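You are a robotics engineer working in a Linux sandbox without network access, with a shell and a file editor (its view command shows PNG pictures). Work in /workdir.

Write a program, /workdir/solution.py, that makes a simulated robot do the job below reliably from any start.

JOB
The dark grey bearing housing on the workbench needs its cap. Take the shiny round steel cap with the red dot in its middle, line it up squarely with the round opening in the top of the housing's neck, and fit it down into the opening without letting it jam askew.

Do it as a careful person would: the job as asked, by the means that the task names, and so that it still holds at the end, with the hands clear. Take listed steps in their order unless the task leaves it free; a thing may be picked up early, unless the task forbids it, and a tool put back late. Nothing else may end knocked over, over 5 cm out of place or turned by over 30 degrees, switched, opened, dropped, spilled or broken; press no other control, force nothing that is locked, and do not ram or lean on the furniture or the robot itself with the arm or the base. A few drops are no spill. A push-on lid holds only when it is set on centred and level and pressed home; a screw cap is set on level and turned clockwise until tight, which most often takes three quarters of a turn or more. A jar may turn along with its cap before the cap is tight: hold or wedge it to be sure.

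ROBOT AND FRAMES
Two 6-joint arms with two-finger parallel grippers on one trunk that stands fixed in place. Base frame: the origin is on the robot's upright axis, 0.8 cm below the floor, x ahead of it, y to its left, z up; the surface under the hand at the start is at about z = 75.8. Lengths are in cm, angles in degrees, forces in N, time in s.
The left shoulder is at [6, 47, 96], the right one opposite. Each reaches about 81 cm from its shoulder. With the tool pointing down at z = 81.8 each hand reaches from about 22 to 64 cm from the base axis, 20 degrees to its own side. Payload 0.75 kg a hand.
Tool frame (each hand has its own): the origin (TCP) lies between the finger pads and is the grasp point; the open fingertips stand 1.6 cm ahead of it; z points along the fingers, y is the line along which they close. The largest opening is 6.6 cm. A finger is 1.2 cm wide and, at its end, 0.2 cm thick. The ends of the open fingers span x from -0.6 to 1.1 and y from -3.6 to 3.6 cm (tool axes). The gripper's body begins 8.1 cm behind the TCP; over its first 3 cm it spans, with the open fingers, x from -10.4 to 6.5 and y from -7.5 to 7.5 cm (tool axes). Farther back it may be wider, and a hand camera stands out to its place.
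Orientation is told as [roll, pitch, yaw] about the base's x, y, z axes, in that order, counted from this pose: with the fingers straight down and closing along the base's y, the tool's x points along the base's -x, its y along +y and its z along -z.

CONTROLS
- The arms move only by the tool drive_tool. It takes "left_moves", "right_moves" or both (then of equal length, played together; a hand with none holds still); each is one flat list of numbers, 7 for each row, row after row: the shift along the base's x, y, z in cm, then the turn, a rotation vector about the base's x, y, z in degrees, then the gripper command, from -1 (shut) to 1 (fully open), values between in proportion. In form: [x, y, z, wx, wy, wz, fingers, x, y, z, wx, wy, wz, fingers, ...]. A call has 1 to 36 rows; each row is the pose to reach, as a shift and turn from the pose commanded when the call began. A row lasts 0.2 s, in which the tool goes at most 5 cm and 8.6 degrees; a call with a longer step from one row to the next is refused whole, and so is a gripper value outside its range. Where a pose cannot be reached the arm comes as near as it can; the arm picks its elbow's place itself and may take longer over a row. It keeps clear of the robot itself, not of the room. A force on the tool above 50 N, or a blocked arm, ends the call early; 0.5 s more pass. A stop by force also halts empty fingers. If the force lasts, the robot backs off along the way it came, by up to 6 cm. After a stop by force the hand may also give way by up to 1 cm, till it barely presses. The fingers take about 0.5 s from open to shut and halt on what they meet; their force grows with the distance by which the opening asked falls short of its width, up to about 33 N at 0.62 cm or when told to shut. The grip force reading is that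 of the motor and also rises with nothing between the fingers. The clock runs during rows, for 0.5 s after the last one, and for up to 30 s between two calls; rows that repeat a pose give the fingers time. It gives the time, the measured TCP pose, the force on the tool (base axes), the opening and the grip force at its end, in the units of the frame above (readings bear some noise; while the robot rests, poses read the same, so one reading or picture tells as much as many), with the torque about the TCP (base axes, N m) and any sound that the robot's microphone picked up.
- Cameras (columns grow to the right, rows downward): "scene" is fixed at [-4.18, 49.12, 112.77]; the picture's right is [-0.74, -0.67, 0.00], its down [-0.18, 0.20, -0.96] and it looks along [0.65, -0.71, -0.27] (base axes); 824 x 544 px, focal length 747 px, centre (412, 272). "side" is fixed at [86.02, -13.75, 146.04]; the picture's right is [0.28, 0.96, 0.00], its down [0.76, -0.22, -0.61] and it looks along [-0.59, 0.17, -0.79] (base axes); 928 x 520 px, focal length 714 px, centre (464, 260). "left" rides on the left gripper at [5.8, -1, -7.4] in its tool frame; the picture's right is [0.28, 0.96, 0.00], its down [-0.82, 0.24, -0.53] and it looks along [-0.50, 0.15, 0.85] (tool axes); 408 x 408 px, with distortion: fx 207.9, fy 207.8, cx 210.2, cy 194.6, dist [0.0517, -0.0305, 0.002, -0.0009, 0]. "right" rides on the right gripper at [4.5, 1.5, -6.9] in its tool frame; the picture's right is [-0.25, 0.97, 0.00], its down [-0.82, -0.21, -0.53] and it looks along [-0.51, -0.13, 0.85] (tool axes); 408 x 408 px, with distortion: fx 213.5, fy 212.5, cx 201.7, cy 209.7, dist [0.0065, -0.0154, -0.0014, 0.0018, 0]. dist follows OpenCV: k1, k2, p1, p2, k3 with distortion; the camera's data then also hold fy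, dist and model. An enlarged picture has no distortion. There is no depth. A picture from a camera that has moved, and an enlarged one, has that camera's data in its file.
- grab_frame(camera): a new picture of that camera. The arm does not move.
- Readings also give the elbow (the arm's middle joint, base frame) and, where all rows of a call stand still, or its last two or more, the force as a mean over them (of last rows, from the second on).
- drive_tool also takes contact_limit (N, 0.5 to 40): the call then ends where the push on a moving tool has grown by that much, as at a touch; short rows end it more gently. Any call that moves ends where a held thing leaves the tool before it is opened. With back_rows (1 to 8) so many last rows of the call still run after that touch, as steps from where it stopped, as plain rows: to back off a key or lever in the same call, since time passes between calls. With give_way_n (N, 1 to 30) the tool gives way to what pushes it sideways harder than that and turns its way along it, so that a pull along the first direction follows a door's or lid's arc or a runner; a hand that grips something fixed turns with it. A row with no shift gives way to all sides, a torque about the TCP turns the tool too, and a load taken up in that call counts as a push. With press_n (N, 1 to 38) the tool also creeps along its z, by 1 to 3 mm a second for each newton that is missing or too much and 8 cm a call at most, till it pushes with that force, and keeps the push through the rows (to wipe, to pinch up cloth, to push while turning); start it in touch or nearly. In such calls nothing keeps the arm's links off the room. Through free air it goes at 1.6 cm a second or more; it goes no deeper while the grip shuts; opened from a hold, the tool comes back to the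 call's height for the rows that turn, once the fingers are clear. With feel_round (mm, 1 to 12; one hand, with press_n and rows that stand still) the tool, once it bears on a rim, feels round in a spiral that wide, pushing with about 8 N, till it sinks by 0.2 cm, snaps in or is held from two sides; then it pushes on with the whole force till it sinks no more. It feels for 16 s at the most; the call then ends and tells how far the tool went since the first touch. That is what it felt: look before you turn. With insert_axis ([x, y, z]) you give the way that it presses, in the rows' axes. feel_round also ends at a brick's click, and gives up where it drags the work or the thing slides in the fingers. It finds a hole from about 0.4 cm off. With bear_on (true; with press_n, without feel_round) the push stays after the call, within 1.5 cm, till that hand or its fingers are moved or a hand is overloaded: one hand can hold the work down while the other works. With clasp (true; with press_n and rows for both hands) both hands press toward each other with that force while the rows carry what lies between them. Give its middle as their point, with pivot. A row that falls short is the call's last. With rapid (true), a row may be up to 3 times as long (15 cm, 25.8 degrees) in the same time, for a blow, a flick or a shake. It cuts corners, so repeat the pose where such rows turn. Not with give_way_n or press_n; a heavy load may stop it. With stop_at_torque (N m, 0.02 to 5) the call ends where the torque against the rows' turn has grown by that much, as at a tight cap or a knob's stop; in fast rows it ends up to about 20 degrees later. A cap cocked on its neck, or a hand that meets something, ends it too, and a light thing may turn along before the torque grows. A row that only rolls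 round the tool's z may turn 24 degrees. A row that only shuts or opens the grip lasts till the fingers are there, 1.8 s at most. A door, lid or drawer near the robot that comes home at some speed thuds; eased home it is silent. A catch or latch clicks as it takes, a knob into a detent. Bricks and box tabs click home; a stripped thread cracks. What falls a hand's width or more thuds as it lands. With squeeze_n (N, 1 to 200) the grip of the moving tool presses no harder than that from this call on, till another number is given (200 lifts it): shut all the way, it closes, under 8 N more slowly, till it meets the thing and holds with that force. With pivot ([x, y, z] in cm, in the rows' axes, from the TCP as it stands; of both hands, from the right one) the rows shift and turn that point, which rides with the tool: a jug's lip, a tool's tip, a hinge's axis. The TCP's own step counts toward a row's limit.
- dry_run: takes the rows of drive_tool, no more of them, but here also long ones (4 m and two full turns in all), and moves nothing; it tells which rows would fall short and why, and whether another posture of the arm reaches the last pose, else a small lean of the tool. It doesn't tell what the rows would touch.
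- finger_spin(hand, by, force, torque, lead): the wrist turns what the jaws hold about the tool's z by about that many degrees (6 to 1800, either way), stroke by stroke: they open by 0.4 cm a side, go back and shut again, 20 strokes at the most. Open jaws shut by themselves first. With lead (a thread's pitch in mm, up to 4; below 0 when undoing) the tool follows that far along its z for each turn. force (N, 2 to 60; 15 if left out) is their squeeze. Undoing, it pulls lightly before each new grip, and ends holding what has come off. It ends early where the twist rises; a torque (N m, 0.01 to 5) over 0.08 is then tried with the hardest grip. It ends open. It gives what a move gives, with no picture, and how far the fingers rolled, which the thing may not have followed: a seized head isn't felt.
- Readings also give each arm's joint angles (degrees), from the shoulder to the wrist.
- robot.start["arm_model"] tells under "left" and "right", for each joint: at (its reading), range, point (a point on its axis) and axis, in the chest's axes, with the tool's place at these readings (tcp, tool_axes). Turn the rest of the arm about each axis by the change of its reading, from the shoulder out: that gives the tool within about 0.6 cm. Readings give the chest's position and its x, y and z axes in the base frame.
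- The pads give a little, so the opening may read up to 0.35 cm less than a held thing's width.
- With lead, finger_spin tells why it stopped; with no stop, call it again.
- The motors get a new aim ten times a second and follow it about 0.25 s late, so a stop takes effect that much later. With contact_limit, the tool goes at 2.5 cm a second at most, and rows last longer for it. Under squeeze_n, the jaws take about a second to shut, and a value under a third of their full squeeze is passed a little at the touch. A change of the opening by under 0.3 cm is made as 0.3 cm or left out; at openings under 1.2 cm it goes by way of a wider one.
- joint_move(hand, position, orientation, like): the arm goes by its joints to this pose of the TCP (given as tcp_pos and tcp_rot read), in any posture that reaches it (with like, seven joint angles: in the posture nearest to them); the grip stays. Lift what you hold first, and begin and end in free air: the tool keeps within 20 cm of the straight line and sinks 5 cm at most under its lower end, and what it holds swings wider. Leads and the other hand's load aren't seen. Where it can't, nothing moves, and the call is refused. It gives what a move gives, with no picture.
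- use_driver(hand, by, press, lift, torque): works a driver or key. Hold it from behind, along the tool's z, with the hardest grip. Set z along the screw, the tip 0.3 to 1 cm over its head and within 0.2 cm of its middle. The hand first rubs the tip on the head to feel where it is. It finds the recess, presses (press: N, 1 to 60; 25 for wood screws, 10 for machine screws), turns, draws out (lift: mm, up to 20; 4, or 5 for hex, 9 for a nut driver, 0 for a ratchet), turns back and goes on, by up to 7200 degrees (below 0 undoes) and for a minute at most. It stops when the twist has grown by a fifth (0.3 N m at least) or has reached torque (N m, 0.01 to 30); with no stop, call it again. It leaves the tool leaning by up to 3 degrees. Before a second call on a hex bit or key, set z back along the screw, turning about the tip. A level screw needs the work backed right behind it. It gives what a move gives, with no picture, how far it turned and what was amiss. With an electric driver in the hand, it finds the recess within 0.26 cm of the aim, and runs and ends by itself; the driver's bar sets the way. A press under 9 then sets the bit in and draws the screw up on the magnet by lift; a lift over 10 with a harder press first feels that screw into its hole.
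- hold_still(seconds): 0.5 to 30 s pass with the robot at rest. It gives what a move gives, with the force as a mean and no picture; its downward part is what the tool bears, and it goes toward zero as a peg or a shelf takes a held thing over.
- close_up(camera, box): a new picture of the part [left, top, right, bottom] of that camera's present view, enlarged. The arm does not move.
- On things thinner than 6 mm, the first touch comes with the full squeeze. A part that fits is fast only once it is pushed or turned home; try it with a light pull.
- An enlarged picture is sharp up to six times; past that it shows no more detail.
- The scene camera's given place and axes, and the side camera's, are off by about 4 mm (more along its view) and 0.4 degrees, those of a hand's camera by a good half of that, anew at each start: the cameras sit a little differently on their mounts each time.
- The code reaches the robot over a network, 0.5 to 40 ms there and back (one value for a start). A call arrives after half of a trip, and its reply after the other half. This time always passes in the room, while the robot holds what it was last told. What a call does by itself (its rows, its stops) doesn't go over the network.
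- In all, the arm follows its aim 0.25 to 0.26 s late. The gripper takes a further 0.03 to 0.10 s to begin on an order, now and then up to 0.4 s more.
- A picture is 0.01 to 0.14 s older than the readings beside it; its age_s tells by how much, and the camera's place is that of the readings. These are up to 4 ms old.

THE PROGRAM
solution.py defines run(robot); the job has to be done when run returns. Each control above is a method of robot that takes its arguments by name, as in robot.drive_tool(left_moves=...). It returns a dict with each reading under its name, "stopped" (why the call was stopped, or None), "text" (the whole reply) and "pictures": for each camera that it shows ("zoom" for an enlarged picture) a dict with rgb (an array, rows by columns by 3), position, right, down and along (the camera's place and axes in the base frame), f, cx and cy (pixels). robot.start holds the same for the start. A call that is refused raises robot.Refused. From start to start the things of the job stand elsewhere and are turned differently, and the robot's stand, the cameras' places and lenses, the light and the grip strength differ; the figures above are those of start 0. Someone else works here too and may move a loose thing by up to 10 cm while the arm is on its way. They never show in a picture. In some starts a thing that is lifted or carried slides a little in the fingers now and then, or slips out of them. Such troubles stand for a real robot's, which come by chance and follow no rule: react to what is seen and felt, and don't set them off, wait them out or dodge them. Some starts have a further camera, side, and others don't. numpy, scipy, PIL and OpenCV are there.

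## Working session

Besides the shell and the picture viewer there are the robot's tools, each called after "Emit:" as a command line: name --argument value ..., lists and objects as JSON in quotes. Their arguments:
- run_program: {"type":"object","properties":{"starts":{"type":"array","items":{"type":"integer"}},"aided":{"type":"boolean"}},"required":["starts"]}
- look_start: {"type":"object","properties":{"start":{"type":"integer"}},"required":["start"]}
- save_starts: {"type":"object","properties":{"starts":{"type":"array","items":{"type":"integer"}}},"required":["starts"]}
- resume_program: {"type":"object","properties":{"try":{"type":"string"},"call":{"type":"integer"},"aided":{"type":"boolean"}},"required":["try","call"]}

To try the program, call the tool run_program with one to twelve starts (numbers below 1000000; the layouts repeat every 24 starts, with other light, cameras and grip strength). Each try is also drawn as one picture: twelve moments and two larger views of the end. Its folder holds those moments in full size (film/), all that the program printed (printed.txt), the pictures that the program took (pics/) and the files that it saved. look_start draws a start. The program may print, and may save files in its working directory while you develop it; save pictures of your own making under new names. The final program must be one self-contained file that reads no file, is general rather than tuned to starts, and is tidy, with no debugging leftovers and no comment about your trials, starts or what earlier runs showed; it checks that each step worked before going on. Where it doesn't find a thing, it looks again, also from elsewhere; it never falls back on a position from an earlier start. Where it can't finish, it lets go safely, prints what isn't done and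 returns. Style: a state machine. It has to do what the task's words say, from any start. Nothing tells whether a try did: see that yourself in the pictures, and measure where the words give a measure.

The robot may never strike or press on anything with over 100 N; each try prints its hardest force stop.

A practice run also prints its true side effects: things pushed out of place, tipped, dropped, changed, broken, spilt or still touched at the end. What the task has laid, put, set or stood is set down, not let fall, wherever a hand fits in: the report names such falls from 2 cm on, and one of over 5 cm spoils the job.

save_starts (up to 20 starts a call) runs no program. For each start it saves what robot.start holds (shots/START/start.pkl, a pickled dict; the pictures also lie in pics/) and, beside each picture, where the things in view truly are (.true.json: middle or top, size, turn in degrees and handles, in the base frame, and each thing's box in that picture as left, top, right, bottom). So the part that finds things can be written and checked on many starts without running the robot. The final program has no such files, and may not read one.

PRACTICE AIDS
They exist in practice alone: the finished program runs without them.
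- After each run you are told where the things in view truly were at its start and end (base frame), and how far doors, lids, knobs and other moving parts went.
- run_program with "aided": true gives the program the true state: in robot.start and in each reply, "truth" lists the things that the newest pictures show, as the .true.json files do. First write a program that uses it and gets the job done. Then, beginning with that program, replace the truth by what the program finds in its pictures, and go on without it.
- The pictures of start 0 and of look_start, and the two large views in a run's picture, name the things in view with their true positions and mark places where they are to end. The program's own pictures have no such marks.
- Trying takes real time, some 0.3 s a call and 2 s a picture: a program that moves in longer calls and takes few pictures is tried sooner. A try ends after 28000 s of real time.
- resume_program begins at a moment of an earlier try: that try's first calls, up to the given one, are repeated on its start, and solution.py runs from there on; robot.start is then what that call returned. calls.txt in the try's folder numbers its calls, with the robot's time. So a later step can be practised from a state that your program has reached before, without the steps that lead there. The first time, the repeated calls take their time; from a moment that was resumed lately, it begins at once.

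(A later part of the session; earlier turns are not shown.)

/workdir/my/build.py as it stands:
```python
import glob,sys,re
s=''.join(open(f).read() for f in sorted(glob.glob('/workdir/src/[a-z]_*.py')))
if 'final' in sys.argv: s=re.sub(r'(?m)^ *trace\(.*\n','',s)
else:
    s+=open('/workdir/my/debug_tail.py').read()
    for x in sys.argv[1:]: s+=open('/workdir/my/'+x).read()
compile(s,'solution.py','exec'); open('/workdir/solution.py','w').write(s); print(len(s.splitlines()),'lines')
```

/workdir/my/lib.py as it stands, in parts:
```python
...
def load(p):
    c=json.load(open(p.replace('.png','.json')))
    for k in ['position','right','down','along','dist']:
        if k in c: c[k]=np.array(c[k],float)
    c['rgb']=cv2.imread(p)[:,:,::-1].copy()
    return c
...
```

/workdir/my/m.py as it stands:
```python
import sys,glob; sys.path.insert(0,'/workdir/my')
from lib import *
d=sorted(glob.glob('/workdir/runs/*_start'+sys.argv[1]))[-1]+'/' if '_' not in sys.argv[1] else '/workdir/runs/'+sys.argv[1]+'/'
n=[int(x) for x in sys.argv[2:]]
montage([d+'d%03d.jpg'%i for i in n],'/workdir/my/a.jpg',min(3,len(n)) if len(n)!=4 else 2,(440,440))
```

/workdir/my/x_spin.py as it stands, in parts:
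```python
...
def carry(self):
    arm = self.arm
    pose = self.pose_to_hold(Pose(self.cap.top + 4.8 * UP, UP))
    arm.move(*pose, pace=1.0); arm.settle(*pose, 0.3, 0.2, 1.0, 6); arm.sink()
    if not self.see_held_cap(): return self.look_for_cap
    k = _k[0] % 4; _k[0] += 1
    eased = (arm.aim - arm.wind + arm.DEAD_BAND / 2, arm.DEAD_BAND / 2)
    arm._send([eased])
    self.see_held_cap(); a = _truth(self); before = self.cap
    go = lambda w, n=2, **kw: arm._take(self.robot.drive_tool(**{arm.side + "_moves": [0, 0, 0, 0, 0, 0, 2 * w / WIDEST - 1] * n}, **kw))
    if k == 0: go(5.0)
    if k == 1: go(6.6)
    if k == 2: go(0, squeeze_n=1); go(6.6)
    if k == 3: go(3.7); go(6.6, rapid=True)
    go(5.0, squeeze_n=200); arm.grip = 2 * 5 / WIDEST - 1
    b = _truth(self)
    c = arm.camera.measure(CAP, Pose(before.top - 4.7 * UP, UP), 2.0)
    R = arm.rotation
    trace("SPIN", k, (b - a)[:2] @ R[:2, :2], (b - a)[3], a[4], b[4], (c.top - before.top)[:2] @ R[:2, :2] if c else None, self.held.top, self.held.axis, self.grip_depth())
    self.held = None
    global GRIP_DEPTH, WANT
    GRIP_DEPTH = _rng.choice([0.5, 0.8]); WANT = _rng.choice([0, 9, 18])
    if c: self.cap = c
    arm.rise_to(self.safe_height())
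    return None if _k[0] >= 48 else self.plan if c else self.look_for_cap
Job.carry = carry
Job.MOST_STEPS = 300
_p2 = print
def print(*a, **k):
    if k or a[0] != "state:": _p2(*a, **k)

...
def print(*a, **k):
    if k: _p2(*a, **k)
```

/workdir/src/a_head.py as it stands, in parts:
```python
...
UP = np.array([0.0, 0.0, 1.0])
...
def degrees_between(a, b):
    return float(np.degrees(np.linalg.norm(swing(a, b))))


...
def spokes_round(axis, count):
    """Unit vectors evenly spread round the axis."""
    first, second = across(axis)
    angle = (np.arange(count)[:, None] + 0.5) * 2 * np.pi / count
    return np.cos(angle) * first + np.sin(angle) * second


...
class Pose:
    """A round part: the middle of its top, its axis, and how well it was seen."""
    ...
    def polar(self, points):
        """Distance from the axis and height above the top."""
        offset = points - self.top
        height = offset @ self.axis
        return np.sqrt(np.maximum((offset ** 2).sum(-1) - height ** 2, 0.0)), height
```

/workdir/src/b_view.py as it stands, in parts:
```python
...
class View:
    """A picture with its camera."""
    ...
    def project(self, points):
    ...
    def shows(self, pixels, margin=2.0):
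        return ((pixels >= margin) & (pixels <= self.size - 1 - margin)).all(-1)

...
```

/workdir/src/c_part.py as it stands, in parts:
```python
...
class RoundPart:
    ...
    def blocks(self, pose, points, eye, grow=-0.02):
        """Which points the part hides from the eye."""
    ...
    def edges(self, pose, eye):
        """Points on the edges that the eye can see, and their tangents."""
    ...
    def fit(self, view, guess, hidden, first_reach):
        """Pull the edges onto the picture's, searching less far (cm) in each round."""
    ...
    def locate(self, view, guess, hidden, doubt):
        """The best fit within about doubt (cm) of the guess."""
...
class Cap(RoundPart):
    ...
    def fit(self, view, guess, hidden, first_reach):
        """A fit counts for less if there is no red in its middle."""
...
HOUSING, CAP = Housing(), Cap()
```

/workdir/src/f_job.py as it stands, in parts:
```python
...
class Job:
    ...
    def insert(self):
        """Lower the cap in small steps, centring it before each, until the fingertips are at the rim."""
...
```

Emit:
run_program --starts '[1,5,16,20,21,29,9,14]' --aided true

```text
start 1: the program ran to its end; ended at 1100 s after 1394 calls; force stops 0; side effects: none; picture: runs/031_start1/film.png
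truly, at the start (base frame, cm): steel cap middle [43.4, -13.4, 76.4], turned 90.0 degrees; bearing housing middle [41.3, 5.9, 79.4], turned 88.0 degrees; combination pliers middle [53.7, -0.8, 76.5], turned 94.0 degrees; combination pliers handle middle [55.5, -0.6, 76.5], turned to 0.0 degrees (shut 0.0, open 32.0); bent washer's raised half middle [55.3, 27.6, 76.0], turned to 0.0 degrees (shut 0.0, open 30.0); long screwdriver middle [56.1, -37.9, 76.7], turned 93.0 degrees; bent washer middle [55.1, 28.9, 76.0], turned 100.0 degrees; tied copper hank middle [66.1, -7.4, 77.2], turned 103.0 degrees; copper scrap tray middle [71.5, -14.2, 78.6], turned 93.0 degrees; steel hammer middle [47.5, 34.5, 77.2], turned 53.0 degrees; tied copper hank middle [68.8, 15.6, 76.9], turned 78.0 degrees; tied copper hank middle [76.1, -22.1, 77.2], turned 168.0 degrees
truly, at the end (base frame, cm): steel cap middle [43.5, -12.1, 76.4], turned 91.0 degrees; bearing housing middle [41.3, 5.9, 79.4], turned 88.0 degrees; steel hammer middle [47.5, 34.5, 77.2], turned 53.0 degrees; bent washer middle [55.1, 28.9, 76.0], turned 100.0 degrees; bent washer's raised half middle [55.3, 27.6, 76.0], turned to 0.0 degrees (shut 0.0, open 30.0); long screwdriver middle [56.1, -37.9, 76.7], turned 93.0 degrees; combination pliers middle [53.7, -0.8, 76.5], turned 94.0 degrees
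truly, parts that move: combination pliers handle turns from 0 (shut) to 32 (open) degrees: 0 at the start, 0 to 0 on the way, 0 at the end; bent washer's raised half turns from 0 (shut) to 30 (open) degrees: 0 at the start, 0 to 0 on the way, 0 at the end

start 5: the program ran to its end; ended at 1256 s after 1546 calls; force stops 0; side effects: none; picture: runs/031_start5/film.png
truly, at the start (base frame, cm): steel cap middle [38.1, -8.9, 76.1], turned 96.0 degrees; bearing housing bore top [33.9, 11.4, 77.1], turned 88.0 degrees; bearing housing middle [33.9, 11.4, 79.1], turned 88.0 degrees; bent washer's raised half middle [51.3, 28.8, 75.8], turned to 0.0 degrees (shut 0.0, open 30.0); combination pliers middle [45.2, 2.1, 76.3], turned 88.0 degrees; combination pliers handle middle [47.0, 2.1, 76.3], turned to 0.0 degrees (shut 0.0, open 32.0); bent washer middle [52.3, 29.8, 75.8], turned 48.0 degrees; steel hammer middle [36.9, 34.5, 77.0], turned 70.0 degrees; tied copper hank middle [61.2, 17.5, 76.6], turned 148.0 degrees; tied copper hank middle [58.8, -2.3, 76.9], turned 104.0 degrees
truly, at the end (base frame, cm): steel cap middle [32.0, -11.7, 76.1], turned -119.0 degrees; bearing housing bore top [33.9, 11.4, 77.1], turned 88.0 degrees; steel hammer middle [36.9, 34.5, 77.0], turned 70.0 degrees; bearing housing middle [33.9, 11.4, 79.1], turned 88.0 degrees; long screwdriver middle [44.7, -33.6, 76.5], turned 109.0 degrees; bent washer's raised half middle [51.3, 28.8, 75.8], turned to 0.0 degrees (shut 0.0, open 30.0); bent washer middle [52.3, 29.8, 75.8], turned 48.0 degrees; scrap scale tare button middle [57.0, -42.5, 77.5], slid to -0.0 (shut 0.0, open 0.2); combination pliers middle [45.2, 2.1, 76.3], turned 88.0 degrees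; combination pliers handle middle [47.0, 2.1, 76.3], turned to 0.0 degrees (shut 0.0, open 32.0); tied copper hank middle [61.2, 17.5, 76.6], turned 148.0 degrees
truly, parts that move: bent washer's raised half turns from 0 (shut) to 30 (open) degrees: 0 at the start, 0 to 0 on the way, 0 at the end; combination pliers handle turns from 0 (shut) to 32 (open) degrees: 0 at the start, 0 to 0 on the way, 0 at the end; scrap scale tare button slides from 0 (shut) to 2 (open) mm: -0 at the start, -0 to -0 on the way, -0 at the end

start 16: the program ran to its end; ended at 1150 s after 1395 calls; force stops 0; side effects: none; picture: runs/031_start16/film.png
truly, at the start (base frame, cm): steel cap middle [34.7, -15.4, 76.2], turned 89.0 degrees; bearing housing bore top [33.0, 5.2, 77.2], turned 89.0 degrees; bearing housing middle [33.0, 5.2, 79.2], turned 89.0 degrees; long screwdriver middle [41.0, -41.2, 76.6], turned 111.0 degrees; combination pliers middle [45.8, 1.7, 76.4], turned 74.0 degrees; combination pliers handle middle [47.6, 1.3, 76.4], turned to 0.0 degrees (shut 0.0, open 32.0); copper scrap tray middle [62.8, -15.8, 78.4], turned 93.0 degrees; tied copper hank middle [67.0, -23.9, 77.0], turned 168.0 degrees; tied copper hank middle [57.6, -8.7, 77.0], turned 103.0 degrees; long steel drift middle [75.2, -24.1, 81.7], turned 93.0 degrees; bent washer's raised half middle [48.2, 26.0, 75.9], turned to 0.0 degrees (shut 0.0, open 30.0); tied copper hank middle [57.8, 11.8, 76.7], turned 89.0 degrees; bent washer middle [49.0, 27.1, 75.9], turned 57.0 degrees; scrap scale middle [68.4, -51.1, 76.5], turned -54.0 degrees; steel hammer middle [39.2, 29.1, 77.0], turned 104.0 degrees
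truly, at the end (base frame, cm): steel cap middle [25.5, -27.0, 76.2], turned 82.0 degrees; bearing housing bore top [33.0, 5.2, 77.2], turned 89.0 degrees; steel hammer middle [39.2, 29.1, 77.0], turned 104.0 degrees; bent washer's raised half middle [48.2, 26.0, 75.9], turned to 0.0 degrees (shut 0.0, open 30.0); bent washer middle [49.0, 27.1, 75.9], turned 57.0 degrees; bearing housing middle [33.0, 5.2, 79.2], turned 89.0 degrees; long screwdriver middle [41.0, -41.2, 76.6], turned 111.0 degrees; combination pliers middle [45.8, 1.7, 76.4], turned 74.0 degrees; tied copper hank middle [57.8, 11.8, 76.7], turned 89.0 degrees; combination pliers handle middle [47.6, 1.3, 76.4], turned to 0.0 degrees (shut 0.0, open 32.0); tied copper hank middle [57.6, -8.7, 77.0], turned 103.0 degrees; copper scrap tray middle [62.8, -15.8, 78.4], turned 93.0 degrees; tied copper hank middle [67.0, -23.9, 77.0], turned 168.0 degrees
truly, parts that move: combination pliers handle turns from 0 (shut) to 32 (open) degrees: 0 at the start, 0 to 0 on the way, 0 at the end; bent washer's raised half turns from 0 (shut) to 30 (open) degrees: 0 at the start, 0 to 0 on the way, 0 at the end

start 20: the program ran to its end; ended at 1536 s after 1674 calls; force stops 0; side effects: none; picture: runs/031_start20/film.png
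truly, at the start (base frame, cm): steel cap middle [35.8, -11.2, 76.1], turned 94.0 degrees; bearing housing bore top [33.0, 8.8, 77.1], turned 93.0 degrees; bearing housing middle [33.0, 8.8, 79.1], turned 93.0 degrees; combination pliers middle [44.8, -2.0, 76.2], turned 98.0 degrees; combination pliers handle middle [46.5, -1.6, 76.2], turned to 0.0 degrees (shut 0.0, open 32.0); bent washer middle [50.0, 30.8, 75.7], turned 131.0 degrees; bent washer's raised half middle [50.9, 29.8, 75.7], turned to 0.0 degrees (shut 0.0, open 30.0); steel hammer middle [39.7, 34.9, 77.0], turned 109.0 degrees; tied copper hank middle [61.5, 18.0, 76.7], turned 109.0 degrees; tied copper hank middle [59.0, -5.1, 77.0], turned 104.0 degrees; long screwdriver middle [43.5, -36.5, 76.5], turned 84.0 degrees; copper scrap tray middle [64.6, -11.3, 78.2], turned 94.0 degrees
truly, at the end (base frame, cm): steel cap middle [32.4, -0.1, 76.1], turned 45.0 degrees; bearing housing bore top [33.0, 8.8, 77.1], turned 93.0 degrees; steel hammer middle [39.7, 34.9, 77.0], turned 109.0 degrees; bearing housing middle [33.0, 8.8, 79.1], turned 93.0 degrees; long screwdriver middle [43.5, -36.5, 76.5], turned 84.0 degrees; bent washer middle [50.0, 30.8, 75.7], turned 131.0 degrees; bent washer's raised half middle [50.9, 29.8, 75.7], turned to 0.0 degrees (shut 0.0, open 30.0); combination pliers middle [44.8, -2.0, 76.2], turned 98.0 degrees; combination pliers handle middle [46.5, -1.6, 76.2], turned to 0.0 degrees (shut 0.0, open 32.0); tied copper hank middle [61.5, 18.0, 76.7], turned 109.0 degrees; scrap scale tare button middle [56.3, -51.3, 77.4], slid to -0.0 (shut 0.0, open 0.2); tied copper hank middle [59.0, -5.1, 77.0], turned 104.0 degrees
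truly, parts that move: combination pliers handle turns from 0 (shut) to 32 (open) degrees: 0 at the start, 0 to 0 on the way, 0 at the end; bent washer's raised half turns from 0 (shut) to 30 (open) degrees: 0 at the start, 0 to 0 on the way, 0 at the end; scrap scale tare button slides from 0 (shut) to 2 (open) mm: -0 at the start, -0 to -0 on the way, -0 at the end

start 21: the program ran to its end; ended at 1128 s after 1386 calls; force stops 0; side effects: none; picture: runs/031_start21/film.png
truly, at the start (base frame, cm): steel cap middle [47.4, -19.7, 75.0], turned 88.0 degrees; bearing housing middle [47.2, 1.8, 78.0], turned 91.0 degrees
truly, at the end (base frame, cm): steel cap middle [35.5, -29.0, 75.0], turned 90.0 degrees; steel hammer middle [58.5, 18.7, 75.8], turned 97.0 degrees; bearing housing middle [47.2, 1.8, 78.0], turned 91.0 degrees; long screwdriver middle [51.1, -46.2, 75.4], turned 93.0 degrees
truly, parts that move: combination pliers handle turns from 0 (shut) to 32 (open) degrees: 0 at the start, 0 to 0 on the way, 0 at the end; bent washer's raised half turns from 0 (shut) to 30 (open) degrees: 0 at the start, 0 to 0 on the way, 0 at the end

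start 29: the program ran to its end; ended at 1168 s after 1338 calls; force stops 0; side effects: none; picture: runs/031_start29/film.png
truly, at the start (base frame, cm): steel cap middle [38.1, -8.9, 76.1], turned 96.0 degrees; bearing housing bore top [33.9, 11.4, 77.1], turned 88.0 degrees; bearing housing middle [33.9, 11.4, 79.1], turned 88.0 degrees; combination pliers middle [45.2, 2.1, 76.3], turned 88.0 degrees; combination pliers handle middle [47.0, 2.1, 76.3], turned to 0.0 degrees (shut 0.0, open 32.0); bent washer's raised half middle [51.3, 28.8, 75.8], turned to 0.0 degrees (shut 0.0, open 30.0); tied copper hank middle [61.2, 17.5, 76.6], turned 148.0 degrees; tied copper hank middle [58.8, -2.3, 76.9], turned 104.0 degrees; steel hammer middle [36.9, 34.5, 77.0], turned 70.0 degrees; long screwdriver middle [44.7, -33.6, 76.5], turned 109.0 degrees; copper scrap tray middle [63.9, -8.6, 78.4], turned 94.0 degrees
truly, at the end (base frame, cm): steel cap middle [39.0, -7.5, 76.1], turned 16.0 degrees; bearing housing bore top [33.9, 11.4, 77.1], turned 88.0 degrees; steel hammer middle [36.9, 34.5, 77.0], turned 70.0 degrees; bearing housing middle [33.9, 11.4, 79.1], turned 88.0 degrees; long screwdriver middle [44.7, -33.6, 76.5], turned 109.0 degrees; bent washer's raised half middle [51.3, 28.8, 75.8], turned to 0.0 degrees (shut 0.0, open 30.0); scrap scale tare button middle [57.0, -42.5, 77.5], slid to -0.0 (shut 0.0, open 0.2); combination pliers middle [45.2, 2.1, 76.3], turned 88.0 degrees; combination pliers handle middle [47.0, 2.1, 76.3], turned to 0.0 degrees (shut 0.0, open 32.0); tied copper hank middle [61.2, 17.5, 76.6], turned 148.0 degrees
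truly, parts that move: combination pliers handle turns from 0 (shut) to 32 (open) degrees: 0 at the start, 0 to 0 on the way, 0 at the end; bent washer's raised half turns from 0 (shut) to 30 (open) degrees: 0 at the start, 0 to 0 on the way, 0 at the end; scrap scale tare button slides from 0 (shut) to 2 (open) mm: -0 at the start, -0 to -0 on the way, -0 at the end

start 9: the program ran to its end; ended at 1302 s after 1670 calls; force stops 0; side effects: none; picture: runs/031_start9/film.png
truly, at the start (base frame, cm): steel cap middle [45.4, -16.7, 76.3], turned 92.0 degrees; bearing housing bore top [44.1, 3.7, 77.2], turned 86.0 degrees; bearing housing middle [44.1, 3.7, 79.3], turned 86.0 degrees; combination pliers middle [56.2, -2.3, 76.4], turned 95.0 degrees; combination pliers handle middle [58.0, -2.0, 76.4], turned to 0.0 degrees (shut 0.0, open 32.0); bent washer's raised half middle [62.3, 24.3, 75.9], turned to 0.0 degrees (shut 0.0, open 30.0); bent washer middle [62.2, 25.7, 75.9], turned 95.0 degrees; tied copper hank middle [68.1, -10.3, 77.1], turned 101.0 degrees; steel hammer middle [53.7, 29.0, 77.2], turned 49.0 degrees; long screwdriver middle [53.3, -45.6, 76.7], turned 99.0 degrees; copper scrap tray middle [73.2, -17.2, 78.6], turned 91.0 degrees
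truly, at the end (base frame, cm): steel cap middle [44.7, -18.0, 76.3], turned 92.0 degrees; bearing housing middle [44.1, 3.7, 79.3], turned 86.0 degrees; steel hammer middle [53.7, 29.0, 77.2], turned 49.0 degrees; bent washer middle [62.2, 25.7, 75.9], turned 95.0 degrees; bent washer's raised half middle [62.3, 24.3, 75.9], turned to 0.0 degrees (shut 0.0, open 30.0); long screwdriver middle [53.3, -45.6, 76.7], turned 99.0 degrees; combination pliers middle [56.2, -2.3, 76.4], turned 95.0 degrees
truly, parts that move: combination pliers handle turns from 0 (shut) to 32 (open) degrees: 0 at the start, 0 to 0 on the way, 0 at the end; bent washer's raised half turns from 0 (shut) to 30 (open) degrees: 0 at the start, 0 to 0 on the way, 0 at the end

start 14: the program ran to its end; ended at 1028 s after 1297 calls; force stops 0; side effects: none; picture: runs/031_start14/film.png
truly, at the start (base frame, cm): steel cap middle [46.1, -18.0, 76.0], turned 83.0 degrees; bearing housing bore top [46.8, 1.9, 76.9], turned 87.0 degrees; bearing housing middle [46.8, 1.9, 79.0], turned 87.0 degrees; combination pliers middle [58.4, -4.9, 76.1], turned 93.0 degrees; bent washer's raised half middle [58.5, 14.8, 75.6], turned to 0.0 degrees (shut 0.0, open 30.0); combination pliers handle middle [60.1, -4.7, 76.1], turned to 0.0 degrees (shut 0.0, open 32.0); bent washer middle [59.6, 15.6, 75.6], turned 37.0 degrees; long screwdriver middle [51.7, -46.5, 76.4], turned 65.0 degrees
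truly, at the end (base frame, cm): steel cap middle [46.1, -27.2, 76.0], turned 64.0 degrees; steel hammer middle [51.2, 27.5, 76.9], turned 57.0 degrees; long screwdriver middle [51.7, -46.5, 76.4], turned 65.0 degrees; bearing housing middle [46.8, 1.9, 79.0], turned 87.0 degrees; bent washer's raised half middle [58.5, 14.8, 75.6], turned to 0.0 degrees (shut 0.0, open 30.0); bent washer middle [59.6, 15.6, 75.6], turned 37.0 degrees; combination pliers middle [58.4, -4.9, 76.1], turned 93.0 degrees
truly, parts that move: bent washer's raised half turns from 0 (shut) to 30 (open) degrees: 0 at the start, 0 to 0 on the way, 0 at the end; combination pliers handle turns from 0 (shut) to 32 (open) degrees: 0 at the start, 0 to 0 on the way, 0 at the end
```

```bash
cd /workdir; cat > my/spin.py <<'E'
import glob,re,sys,numpy as np
np.set_printoptions(precision=2,suppress=True,linewidth=200)
R=[]
for run in sys.argv[1:]:
  for f in sorted(glob.glob(f'/workdir/runs/{run}_start*/log.txt')):
    s=int(f.split('start')[1].split('/')[0]); T=open(f).read()
    for l in T.splitlines():
        if ' SPIN ' in l:
            v=[float(x) for x in re.findall(r'-?\d+\.?\d*',l.split('SPIN')[1])]
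            if len(v)!=15: print(s,l); continue
            R.append([s]+v)
    print(s,'slips',T.count('left the tool'),end='; ')
R=np.array(R); print(len(R))
s,k=R[:,0],R[:,1]; dx,dy=R[:,7],R[:,8]; off=R[:,9]; lean=np.degrees(np.arcsin(-R[:,12])); depth=R[:,15]; d=np.hypot(dx,dy)
def show(n,m):
    if m.sum(): print('%-22s n=%3d mean %.2f med %.2f >0.3: %.2f >0.55: %.2f max %.2f meandx %.2f'%(n,m.sum(),d[m].mean(),np.median(d[m]),(d[m]>.3).mean(),(d[m]>.55).mean(),d[m].max(),dx[m].mean()))
for v in np.unique(s): show(f'start {v}',s==v)
for v in np.unique(k): show(f'mode {v}',k==v)
for a,b in((-5,4.5),(4.5,13.5),(13.5,50)):
    for c,e in((0,.55),(.55,.75),(.75,2)): show(f'lean {a} depth {c}',(lean>a)&(lean<=b)&(depth>c)&(depth<=e))
for a,b in((-1,-.25),(-.25,-.1),(-.1,.05),(.05,1)): show(f'off {a}',(off>a)&(off<=b))
print((R[:,6]>5).sum())
E
python3 my/spin.py 031
```

```text
1 slips 0; 14 slips 0; 16 slips 0; 20 slips 0; 21 slips 3; 29 slips 0; 5 slips 9; 9 slips 11; 376
start 1.0              n= 48 mean 0.10 med 0.07 >0.3: 0.04 >0.55: 0.00 max 0.39 meandx -0.01
start 5.0              n= 48 mean 0.09 med 0.07 >0.3: 0.02 >0.55: 0.00 max 0.31 meandx 0.02
start 9.0              n= 48 mean 0.13 med 0.11 >0.3: 0.06 >0.55: 0.00 max 0.40 meandx 0.06
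start 14.0             n= 48 mean 0.12 med 0.11 >0.3: 0.00 >0.55: 0.00 max 0.30 meandx 0.05
start 16.0             n= 48 mean 0.25 med 0.19 >0.3: 0.33 >0.55: 0.12 max 0.76 meandx 0.15
start 20.0             n= 40 mean 0.14 med 0.11 >0.3: 0.03 >0.55: 0.00 max 0.45 meandx -0.01
start 21.0             n= 48 mean 0.19 med 0.12 >0.3: 0.23 >0.55: 0.06 max 0.69 meandx -0.01
start 29.0             n= 48 mean 0.15 med 0.12 >0.3: 0.12 >0.55: 0.02 max 0.55 meandx -0.05
mode 0.0               n= 94 mean 0.15 med 0.10 >0.3: 0.13 >0.55: 0.03 max 0.76 meandx 0.03
mode 1.0               n= 94 mean 0.16 med 0.11 >0.3: 0.15 >0.55: 0.03 max 0.69 meandx 0.04
mode 2.0               n= 94 mean 0.13 med 0.11 >0.3: 0.05 >0.55: 0.01 max 0.70 meandx 0.01
mode 3.0               n= 94 mean 0.13 med 0.10 >0.3: 0.10 >0.55: 0.03 max 0.65 meandx 0.02
lean -5 depth 0        n= 38 mean 0.10 med 0.08 >0.3: 0.03 >0.55: 0.00 max 0.42 meandx -0.01
lean -5 depth 0.55     n= 37 mean 0.18 med 0.16 >0.3: 0.16 >0.55: 0.05 max 0.65 meandx 0.02
lean -5 depth 0.75     n= 50 mean 0.15 med 0.10 >0.3: 0.12 >0.55: 0.02 max 0.65 meandx 0.04
lean 4.5 depth 0       n= 43 mean 0.16 med 0.13 >0.3: 0.07 >0.55: 0.05 max 0.62 meandx 0.05
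lean 4.5 depth 0.55    n= 39 mean 0.16 med 0.13 >0.3: 0.10 >0.55: 0.03 max 0.69 meandx 0.01
lean 4.5 depth 0.75    n= 49 mean 0.13 med 0.09 >0.3: 0.10 >0.55: 0.00 max 0.46 meandx 0.03
lean 13.5 depth 0      n= 30 mean 0.17 med 0.10 >0.3: 0.20 >0.55: 0.07 max 0.76 meandx 0.06
lean 13.5 depth 0.55   n= 34 mean 0.13 med 0.09 >0.3: 0.12 >0.55: 0.00 max 0.45 meandx -0.01
lean 13.5 depth 0.75   n= 56 mean 0.14 med 0.11 >0.3: 0.09 >0.55: 0.04 max 0.65 meandx 0.04
off -1                 n= 53 mean 0.14 med 0.11 >0.3: 0.11 >0.55: 0.02 max 0.65 meandx 0.04
off -0.25              n=151 mean 0.15 med 0.10 >0.3: 0.12 >0.55: 0.03 max 0.76 meandx 0.01
off -0.1               n=129 mean 0.15 med 0.11 >0.3: 0.10 >0.55: 0.03 max 0.70 meandx 0.04
off 0.05               n= 43 mean 0.12 med 0.11 >0.3: 0.07 >0.55: 0.00 max 0.33 meandx 0.01
0
```

```bash
cd /workdir; cat >> my/spin.py <<'E'
for v in (16,21,29):
    for j in np.unique(k):
        m=(s==v)&(k==j)
        if m.any(): print(v,j,np.sort(dx[m]))
E
python3 my/spin.py 031 | tail -12; grep -h "gripper_force\|grip" runs/031_start16/printed.txt | head -3
```

```text
16 0.0 [-0.44 -0.05 -0.02 -0.02 -0.02 -0.01  0.02  0.24  0.26  0.33  0.49  0.72]
16 1.0 [-0.06 -0.05  0.1   0.11  0.13  0.2   0.28  0.35  0.38  0.38  0.53  0.64]
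16 2.0 [-0.2  -0.14 -0.06 -0.03  0.01  0.03  0.06  0.12  0.17  0.29  0.32  0.67]
16 3.0 [-0.03 -0.02 -0.01  0.01  0.02  0.02  0.14  0.22  0.26  0.29  0.34  0.38]
21 0.0 [-0.37 -0.17 -0.14 -0.05 -0.04 -0.    0.04  0.05  0.06  0.16  0.17  0.23]
21 1.0 [-0.66 -0.43 -0.39 -0.14 -0.08 -0.    0.03  0.06  0.1   0.12  0.33  0.61]
21 2.0 [-0.18 -0.11 -0.07 -0.05 -0.05 -0.01 -0.01  0.03  0.04  0.14  0.23  0.32]
21 3.0 [-0.35 -0.28 -0.06 -0.05 -0.04 -0.03 -0.01  0.01  0.02  0.03  0.26  0.32]
29 0.0 [-0.4  -0.2  -0.07 -0.07 -0.03 -0.02  0.02  0.03  0.05  0.05  0.12  0.15]
29 1.0 [-0.2  -0.12 -0.1  -0.05 -0.03 -0.   -0.    0.03  0.04  0.04  0.06  0.07]
29 2.0 [-0.21 -0.19 -0.15 -0.14 -0.14 -0.04 -0.01  0.    0.01  0.01  0.03  0.17]
29 3.0 [-0.22 -0.18 -0.17 -0.13 -0.12 -0.11 -0.06 -0.03 -0.01 -0.01  0.02  0.03]
```

```bash
cd /workdir; python3 - <<'E'
s=open('/workdir/my/x_spin.py').read()
a=s.index("    if k == 0:"); b=s.index("    go(5.0, squeeze_n=200)")
s=s[:a]+'''    if k == 0: go(5.0)
    if k == 1: go(0, 8, squeeze_n=2); go(4.5)
    if k == 2: go(3.55); go(3.85, 4); go(5.0)
'''+s[b:]
s=s.replace("% 4","% 3").replace("_k[0] >= 48","_k[0] >= 90").replace("MOST_STEPS = 300","MOST_STEPS = 600").replace("_rng.choice([0.5, 0.8])","0.6").replace("[0, 9, 18]","[9]")
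open('/workdir/my/x_spin.py','w').write(s)
E
python3 my/build.py x_spin.py
```

```text
1292 lines
```

Emit:
run_program --starts '[16,21,118]' --aided true

```text
start 16: the program ran to its end; ended at 1774 s after 2495 calls; force stops 0; side effects: none; picture: runs/032_start16/film.png
truly, at the start (base frame, cm): steel cap middle [34.7, -15.4, 76.2], turned 89.0 degrees; bearing housing bore top [33.0, 5.2, 77.2], turned 89.0 degrees; bearing housing middle [33.0, 5.2, 79.2], turned 89.0 degrees; long screwdriver middle [41.0, -41.2, 76.6], turned 111.0 degrees; combination pliers middle [45.8, 1.7, 76.4], turned 74.0 degrees; combination pliers handle middle [47.6, 1.3, 76.4], turned to 0.0 degrees (shut 0.0, open 32.0); copper scrap tray middle [62.8, -15.8, 78.4], turned 93.0 degrees; tied copper hank middle [67.0, -23.9, 77.0], turned 168.0 degrees; tied copper hank middle [57.6, -8.7, 77.0], turned 103.0 degrees; long steel drift middle [75.2, -24.1, 81.7], turned 93.0 degrees; bent washer's raised half middle [48.2, 26.0, 75.9], turned to 0.0 degrees (shut 0.0, open 30.0); tied copper hank middle [57.8, 11.8, 76.7], turned 89.0 degrees; bent washer middle [49.0, 27.1, 75.9], turned 57.0 degrees; scrap scale middle [68.4, -51.1, 76.5], turned -54.0 degrees; steel hammer middle [39.2, 29.1, 77.0], turned 104.0 degrees
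truly, at the end (base frame, cm): steel cap middle [24.2, -25.3, 76.2], turned 83.0 degrees; bearing housing bore top [33.0, 5.2, 77.2], turned 89.0 degrees; steel hammer middle [39.2, 29.1, 77.0], turned 104.0 degrees; bent washer's raised half middle [48.2, 26.0, 75.9], turned to 0.0 degrees (shut 0.0, open 30.0); bent washer middle [49.0, 27.1, 75.9], turned 57.0 degrees; bearing housing middle [33.0, 5.2, 79.2], turned 89.0 degrees; combination pliers middle [45.8, 1.7, 76.4], turned 74.0 degrees; tied copper hank middle [57.8, 11.8, 76.7], turned 89.0 degrees; combination pliers handle middle [47.6, 1.3, 76.4], turned to 0.0 degrees (shut 0.0, open 32.0)
truly, parts that move: combination pliers handle turns from 0 (shut) to 32 (open) degrees: 0 at the start, 0 to 0 on the way, 0 at the end; bent washer's raised half turns from 0 (shut) to 30 (open) degrees: 0 at the start, 0 to 0 on the way, 0 at the end

start 21: the program ran to its end; ended at 2594 s after 3034 calls; force stops 0; side effects: none; picture: runs/032_start21/film.png
truly, at the start (base frame, cm): steel cap middle [47.4, -19.7, 75.0], turned 88.0 degrees; bearing housing middle [47.2, 1.8, 78.0], turned 91.0 degrees
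truly, at the end (base frame, cm): steel cap middle [53.6, -14.3, 75.0], turned 145.0 degrees; steel hammer middle [58.5, 18.7, 75.8], turned 97.0 degrees; bearing housing middle [47.2, 1.8, 78.0], turned 91.0 degrees; long screwdriver middle [51.1, -46.2, 75.4], turned 93.0 degrees
truly, parts that move: combination pliers handle turns from 0 (shut) to 32 (open) degrees: 0 at the start, 0 to 0 on the way, 0 at the end; bent washer's raised half turns from 0 (shut) to 30 (open) degrees: 0 at the start, 0 to 0 on the way, 0 at the end

start 118: the program ran to its end; ended at 3388 s after 4138 calls; force stops 0; side effects: none; picture: runs/032_start118/film.png
truly, at the start (base frame, cm): steel cap middle [49.1, -15.4, 75.6], turned 90.0 degrees; bearing housing bore top [44.2, 4.7, 76.6], turned 89.0 degrees; bearing housing middle [44.2, 4.7, 78.6], turned 89.0 degrees; combination pliers middle [55.0, 0.5, 75.7], turned 74.0 degrees; combination pliers handle middle [56.8, 0.1, 75.7], turned to 0.0 degrees (shut 0.0, open 32.0); steel hammer middle [54.8, 24.1, 76.5], turned 90.0 degrees; bent washer middle [62.8, 17.8, 75.3], turned 140.0 degrees; bent washer's raised half middle [63.8, 16.9, 75.3], turned to 0.0 degrees (shut 0.0, open 30.0); tied copper hank middle [70.4, -10.8, 76.5], turned 101.0 degrees; tied copper hank middle [69.4, 11.9, 76.2], turned 86.0 degrees
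truly, at the end (base frame, cm): steel cap middle [58.8, -10.5, 75.6], turned -156.0 degrees; steel hammer middle [54.8, 24.1, 76.5], turned 90.0 degrees; bearing housing middle [44.2, 4.7, 78.6], turned 89.0 degrees; bent washer middle [62.8, 17.8, 75.3], turned 140.0 degrees; long screwdriver middle [59.6, -40.6, 76.0], turned 94.0 degrees
truly, parts that move: combination pliers handle turns from 0 (shut) to 32 (open) degrees: 0 at the start, 0 to 0.8 on the way, 0 at the end; bent washer's raised half turns from 0 (shut) to 30 (open) degrees: 0 at the start, 0 to 0 on the way, 0 at the end
```

```bash
cd /workdir; sed -i '/^for v in (16,21,29)/,$d' my/spin.py; cat >> my/spin.py <<'E'
for v in np.unique(s):
    for j in np.unique(k): show(f'{v} mode {j}',(s==v)&(k==j))
E
python3 my/spin.py 032 | grep -v "^lean"
```

```text
118 slips 21; 16 slips 0; 21 slips 2; 233
start 16.0             n= 53 mean 0.26 med 0.19 >0.3: 0.30 >0.55: 0.17 max 0.77 meandx 0.16
start 21.0             n= 90 mean 0.16 med 0.11 >0.3: 0.17 >0.55: 0.01 max 0.79 meandx -0.03
start 118.0            n= 90 mean 0.19 med 0.11 >0.3: 0.23 >0.55: 0.07 max 0.74 meandx -0.02
mode 0.0               n= 78 mean 0.21 med 0.11 >0.3: 0.27 >0.55: 0.09 max 0.79 meandx -0.01
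mode 1.0               n= 78 mean 0.17 med 0.12 >0.3: 0.17 >0.55: 0.04 max 0.77 meandx 0.04
mode 2.0               n= 77 mean 0.21 med 0.14 >0.3: 0.23 >0.55: 0.08 max 0.76 meandx 0.02
off -1                 n= 22 mean 0.23 med 0.20 >0.3: 0.41 >0.55: 0.09 max 0.64 meandx 0.11
off -0.25              n= 90 mean 0.21 med 0.14 >0.3: 0.24 >0.55: 0.10 max 0.77 meandx 0.01
off -0.1               n=104 mean 0.17 med 0.09 >0.3: 0.19 >0.55: 0.05 max 0.79 meandx 0.01
off 0.05               n= 17 mean 0.18 med 0.17 >0.3: 0.06 >0.55: 0.00 max 0.54 meandx -0.02
0
16.0 mode 0.0          n= 18 mean 0.29 med 0.26 >0.3: 0.44 >0.55: 0.17 max 0.70 meandx 0.20
16.0 mode 1.0          n= 18 mean 0.23 med 0.18 >0.3: 0.22 >0.55: 0.11 max 0.77 meandx 0.15
16.0 mode 2.0          n= 17 mean 0.26 med 0.17 >0.3: 0.24 >0.55: 0.24 max 0.76 meandx 0.11
21.0 mode 0.0          n= 30 mean 0.18 med 0.11 >0.3: 0.20 >0.55: 0.03 max 0.79 meandx -0.08
21.0 mode 1.0          n= 30 mean 0.13 med 0.10 >0.3: 0.13 >0.55: 0.00 max 0.46 meandx 0.03
21.0 mode 2.0          n= 30 mean 0.16 med 0.12 >0.3: 0.17 >0.55: 0.00 max 0.46 meandx -0.04
118.0 mode 0.0         n= 30 mean 0.18 med 0.07 >0.3: 0.23 >0.55: 0.10 max 0.71 meandx -0.06
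118.0 mode 1.0         n= 30 mean 0.18 med 0.11 >0.3: 0.17 >0.55: 0.03 max 0.70 meandx -0.02
118.0 mode 2.0         n= 30 mean 0.22 med 0.17 >0.3: 0.30 >0.55: 0.07 max 0.74 meandx 0.02
```

```bash
cd /workdir; grep -n "SPIN" runs/032_start16/log.txt | tail -1 | cut -c1-30; awk '/SPIN/{n=NR} {l[NR]=$0} END{for(i=n;i<=NR&&i<n+14;i++)print l[i]}' runs/032_start16/log.txt | cut -c1-170; echo; awk '/SPIN/{n=NR} {l[NR]=$0} END{for(i=n;i<=NR;i++)print l[i]}' runs/031_start20/log.txt | grep -v nudge | head -24 | cut -c1-170; for d in runs/03[012]_*; do echo $d $(grep -c "STATE look_for_cap" $d/log.txt) $(grep -c "left the tool" $d/log.txt) $(grep -c INTERRUPTED $d/log.txt) $(grep -c "STATE inspect" $d/log.txt); done
```

```text
1425:1233.4 SPIN 1 [ 0.66 -0.2
1233.4 SPIN 1 [ 0.66 -0.29] 0.00 1.00 0.00 [ 0.73 -0.24] [-0.13 -0.01 -0.57] [-0.16  0.   -0.99] 0.66 
1235.5 move right [ 24.24 -24.38  86.96] [ 0.32  0.28 -0.04] [ 0.34 -0.22 -0.3 ] 0.88 
1235.5 STATE plan 
1235.5 STATE approach 
1237.1 move right [ 24.   -25.02  86.96] [ 0.   -0.33 -0.28] [-1.03  0.15 -0.11] 0.73 
1237.1 measure side housing P([33.56  4.75 83.46] [0. 0. 1.] s0.83) #548
1237.1 measure right cap P([ 24.11 -25.07  76.77] [ 0.002 -0.002  1.   ] s0.81) #549
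1237.1 map 0.11 0.02 #550
1237.1 grasp right (9 0) [0.23 0.12 1.65] 0.88 
1240.4 move right [ 24.14 -25.09  79.84] [-0.23 -0.01  0.4 ] [ 0.53 -0.14  0.13] 0.85 
1240.4 measure right cap P([ 24.02 -25.05  76.84] [0.001 0.005 1.   ] s0.87) #551
1241.9 move right [ 24.03 -25.02  77.52] [-0.26 -0.2   0.74] [0.21 0.32 0.47] 1.60 
1241.9 measure right cap P([ 24.01 -25.03  76.86] [-0.001 -0.002  1.   ] s0.87) #552
1243.0   nudge [ 0.25  2.04 -0.   -1.25 -2.4   1.81] [-0.24 -0.18  0.8 ] [0.12 0.38 0.46] 0.84 

1081.8 SPIN 3 [0.08 0.05] 0.00 1.00 0.00 [0.24 0.11] [-0.15  0.01 -0.42] [-0.15  0.   -0.99] 0.51 
1083.7 move left [32.87  0.38 86.41] [-0.06 -0.05 -0.3 ] [ 0.3   0.29 -0.25] -2.28 
1083.7 STATE plan 
1083.7 STATE approach 
1085.3 move left [32.89  0.57 86.41] [0.29 0.14 0.27] [-0.14 -0.75  0.44] -1.97 
1085.3 measure side housing P([32.95  9.12 82.91] [ 0.001 -0.002  1.   ] s0.81) #411
1085.3 measure left cap P([32.73  0.7  76.67] [ 0.005 -0.023  1.   ] s0.85) #412
1085.3 map 0.05 -0.02 #413
1085.3 grasp left (18 -30) [0.14 0.31 1.6 ] 0.86 
1089.7 move left [32.75  0.62 79.81] [-0.32 -0.21  0.15] [ 0.26  0.97 -0.19] -1.76 
1089.7 measure left cap P([32.9   0.16 76.69] [ 0.001 -0.005  1.   ] s0.78) #414
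1091.6 move left [32.9   0.13 77.43] [0.03 0.03 0.06] [-0.09  0.08 -0.3 ] -1.75 
1091.6 measure left cap P([32.95  0.09 76.68] [-0.002  0.008  1.   ] s0.21) #415
1091.6 STATE look_for_cap 
1093.9 move left [32.93  0.14 86.41] [ 0.13  0.17 -0.33] [ 0.82 -0.09  0.44] -2.10 
1093.9 STATE survey 
1093.9 measure side housing P([32.94  9.12 82.9 ] [ 0.001 -0.002  1.   ] s0.82) #416
1093.9 measure side cap P([32.35  0.26 76.83] [-0.002 -0.002  1.   ] s0.87) #417
1093.9 STATE plan 
1093.9 STATE approach 
1098.5 move left [32.35  0.26 86.4 ] [ 0.13 -0.12  0.02] [-0.74 -0.9   0.48] -2.05 
1098.5 measure side housing P([32.95  9.12 82.91] [ 0.001 -0.002  1.   ] s0.81) #418
1098.5 measure left cap P([32.77  0.66 76.68] [ 0.004 -0.019  1.   ] s0.85) #419
1098.5 map 0.05 -0.02 #420
runs/030_start116 0 0 0 0
runs/030_start118 8 8 8 0
runs/031_start1 0 0 0 0
runs/031_start14 0 0 0 0
runs/031_start16 0 0 0 0
runs/031_start20 35 0 0 0
runs/031_start21 4 3 3 0
runs/031_start29 0 0 0 0
runs/031_start5 9 9 9 0
runs/031_start9 11 11 11 0
runs/032_start118 23 21 22 0
runs/032_start16 84 0 80 31
runs/032_start21 2 2 2 0
```

```bash
cd /workdir; python3 my/m.py 031_start20 414 415; awk '/SPIN/{n=NR} {l[NR]=$0} END{for(i=n+14;i<=NR&&i<n+52;i++)print l[i]}' runs/032_start16/log.txt | grep -v "measure\|map\|STATE [sp]" | cut -c1-150; grep INTERR runs/032_start118/log.txt | grep -v "left the" | cut -c1-150
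```

```text
1243.8   nudge [ 0.    1.94 -0.   -0.44 -2.33  0.46] [-0.24 -0.18  0.8 ] [0.12 0.38 0.46] 1.66 
1243.8 INTERRUPTED the hand rests on something 
1243.8 STATE recover 
1245.3 move right [ 23.76 -25.21  80.73] [ 0.07 -0.01 -0.13] [-0.32 -0.25 -0.57] 3.13 
1245.3 STATE look_for_cap 
1247.0 move right [ 23.83 -25.22  86.96] [ 0.97  0.53 -0.08] [-0.36 -0.6  -0.42] 3.06 
1247.0 STATE approach 
1250.1 move right [ 24.58 -25.65  86.96] [-0.01 -0.3  -0.71] [-0.96 -0.13 -0.52] 2.75 
1250.1 grasp right (9 0) [0.23 0.12 1.65] 0.88 
1253.6 move right [ 24.14 -25.1   79.83] [-0.37 -0.29  0.97] [0.57 0.32 0.38] 3.15 
1255.2 move right [ 24.04 -25.03  77.52] [-0.28 -0.34  1.13] [0.71 0.21 0.16] 4.34 
1256.3   nudge [ 0.64  3.2  -0.73 -2.05 -2.14  2.42] [-0.3  -0.26  1.09] [0.72 0.31 0.22] 1.19 
1256.3 INTERRUPTED the hand rests on something 
1256.3 STATE recover 
1257.9 move right [ 23.71 -25.31  81.04] [ 0.36  0.2  -0.11] [-0.66 -0.35 -0.22] 5.41 
1257.9 STATE look_for_cap 
1259.6 move right [ 24.07 -25.11  86.96] [ 1.21  0.78 -0.29] [-0.81 -1.   -0.72] 5.19 
1259.6 STATE approach 
1262.8 move right [ 24.58 -25.65  86.96] [ 0.17 -0.36 -0.71] [-1.14 -0.35 -0.43] 4.98 
1262.8 grasp right (9 0) [0.23 0.12 1.65] 0.88 
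1266.4 move right [ 24.15 -25.1   79.82] [-0.78 -0.77  1.46] [0.63 0.25 0.09] 5.52 
3202.1 INTERRUPTED the hand rests on something 
```

View /workdir/my/a.jpg

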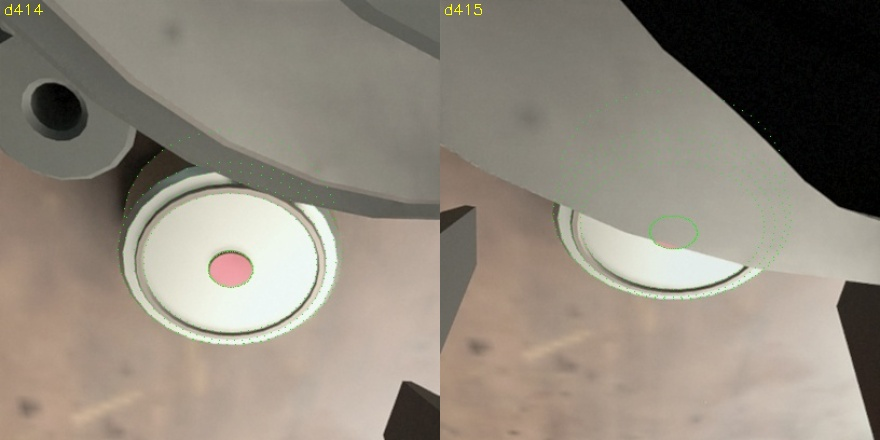

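```bash
cd /workdir; cat my/S.py | head -30; cat my/ed.py; cat > my/t5.py <<'E'
import sys,json,time; sys.path.insert(0,'/workdir/my')
from S import *
d='/workdir/runs/018_start118/pics/'
def V(n):
    p=json.load(open(d+n+'.json')); p['rgb']=cv2.imread(d+n+'.png')[...,::-1]; return View(p)
v=V('161_zoom'); h=HOUSING.locate(v,Pose(np.array([44.3,5.1,82.3]),UP),nothing_hidden,2.5); print(h)
v=V('162_zoom'); hid=lambda p: HOUSING.blocks(h,p,v.eye)
t=time.time(); fits=[]
for tilt in np.radians([30,45,60]):
    for sp in spokes_round(h.axis,12):
        ax=np.cos(tilt)*h.axis+np.sin(tilt)*sp
        mid=h.top+(2*np.sin(tilt)+.6*np.cos(tilt)-5.65)*h.axis
        fits.append(CAP.fit(v,Pose(mid+.6*ax,ax),hid,0.25))
print(time.time()-t)
fits.sort(key=lambda p:-p.support)
for f in fits[:8]: print(np.round(f.top,2),np.round(f.axis,2),round(f.support,2),round(degrees_between(f.axis,h.axis)),np.round(h.polar(f.top-.6*f.axis),2))
im=(255*(v.rgb/255)**.5).astype(np.uint8)
for part,pose,c in((CAP,fits[0],(0,255,0)),(HOUSING,h,(255,255,0))):
    P=part.edges(pose,v.eye)[0]; px=np.round(v.project(P)); px=px[v.shows(px)].astype(int); im[px[:,1],px[:,0]]=c
cv2.imwrite('/workdir/my/a.jpg',im[...,::-1]); print(im.shape)
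E
python3 my/t5.py
```

```text
import glob as _g
exec(''.join(open(f).read() for f in sorted(_g.glob('/workdir/src/[a-z]_*.py'))))
from lib import load,montage,plot
import pickle,json,glob,time,sys
np.set_printoptions(precision=2,suppress=True,linewidth=200)
def draw(v,items,k=1.5,hidden=nothing_hidden):
    m=cv2.resize((255*(v.rgb[...,::-1]/255)**.7).astype(np.uint8),None,fx=k,fy=k,interpolation=cv2.INTER_CUBIC)
    for part,pose in items:
        P=part.edges(pose,v.eye)[0]
        for p in v.project(P[~hidden(P)]):
            cv2.circle(m,tuple(int(x) for x in ((p+.5)*k-.5)*16),12,(0,255,0),-1,cv2.LINE_AA,4)
    return m
def trace(*a,**k): pass
class Ed:
    def __init__(s,p): s.p='/workdir/src/'+p; s.s=open(s.p).read()
    def rep(s,a,b):
        assert s.s.count(a)==1,(s.s.count(a),a); s.s=s.s.replace(a,b); s.save(); return s
    def cut(s,a,b,new):
        i=s.s.index(a); j=s.s.index(b,i); s.s=s.s[:i]+new+s.s[j:]; s.save(); return s
    def save(s): open(s.p,'w').write(s.s)
Pose(top=array([44.56,  4.94, 82.3 ]), axis=array([-0.03, -0.05,  1.  ]), support=0.5280519334711146)
0.8705878257751465
[45.    5.17 79.14] [ 0.67 -0.19  0.71] 0.41 46 [ 0.2  -3.59]
[44.97  5.26 79.55] [ 0.59 -0.    0.8 ] 0.38 38 [ 0.18 -3.24]
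[44.98  5.27 79.25] [0.67 0.05 0.74] 0.38 44 [ 0.17 -3.51]
[44.95  5.11 78.99] [ 0.49 -0.14  0.86] 0.38 32 [ 0.09 -3.83]
[44.93  5.36 79.12] [0.59 0.32 0.74] 0.28 45 [ 0.12 -3.62]
[44.88  4.98 79.19] [ 0.42 -0.33  0.84] 0.28 33 [ 0.09 -3.62]
[44.89  5.29 78.83] [0.38 0.11 0.92] 0.28 26 [ 0.11 -4.03]
[44.71  4.88 78.77] [ 0.16 -0.48  0.86] 0.24 29 [ 0.1  -4.05]
(408, 408, 3)
```

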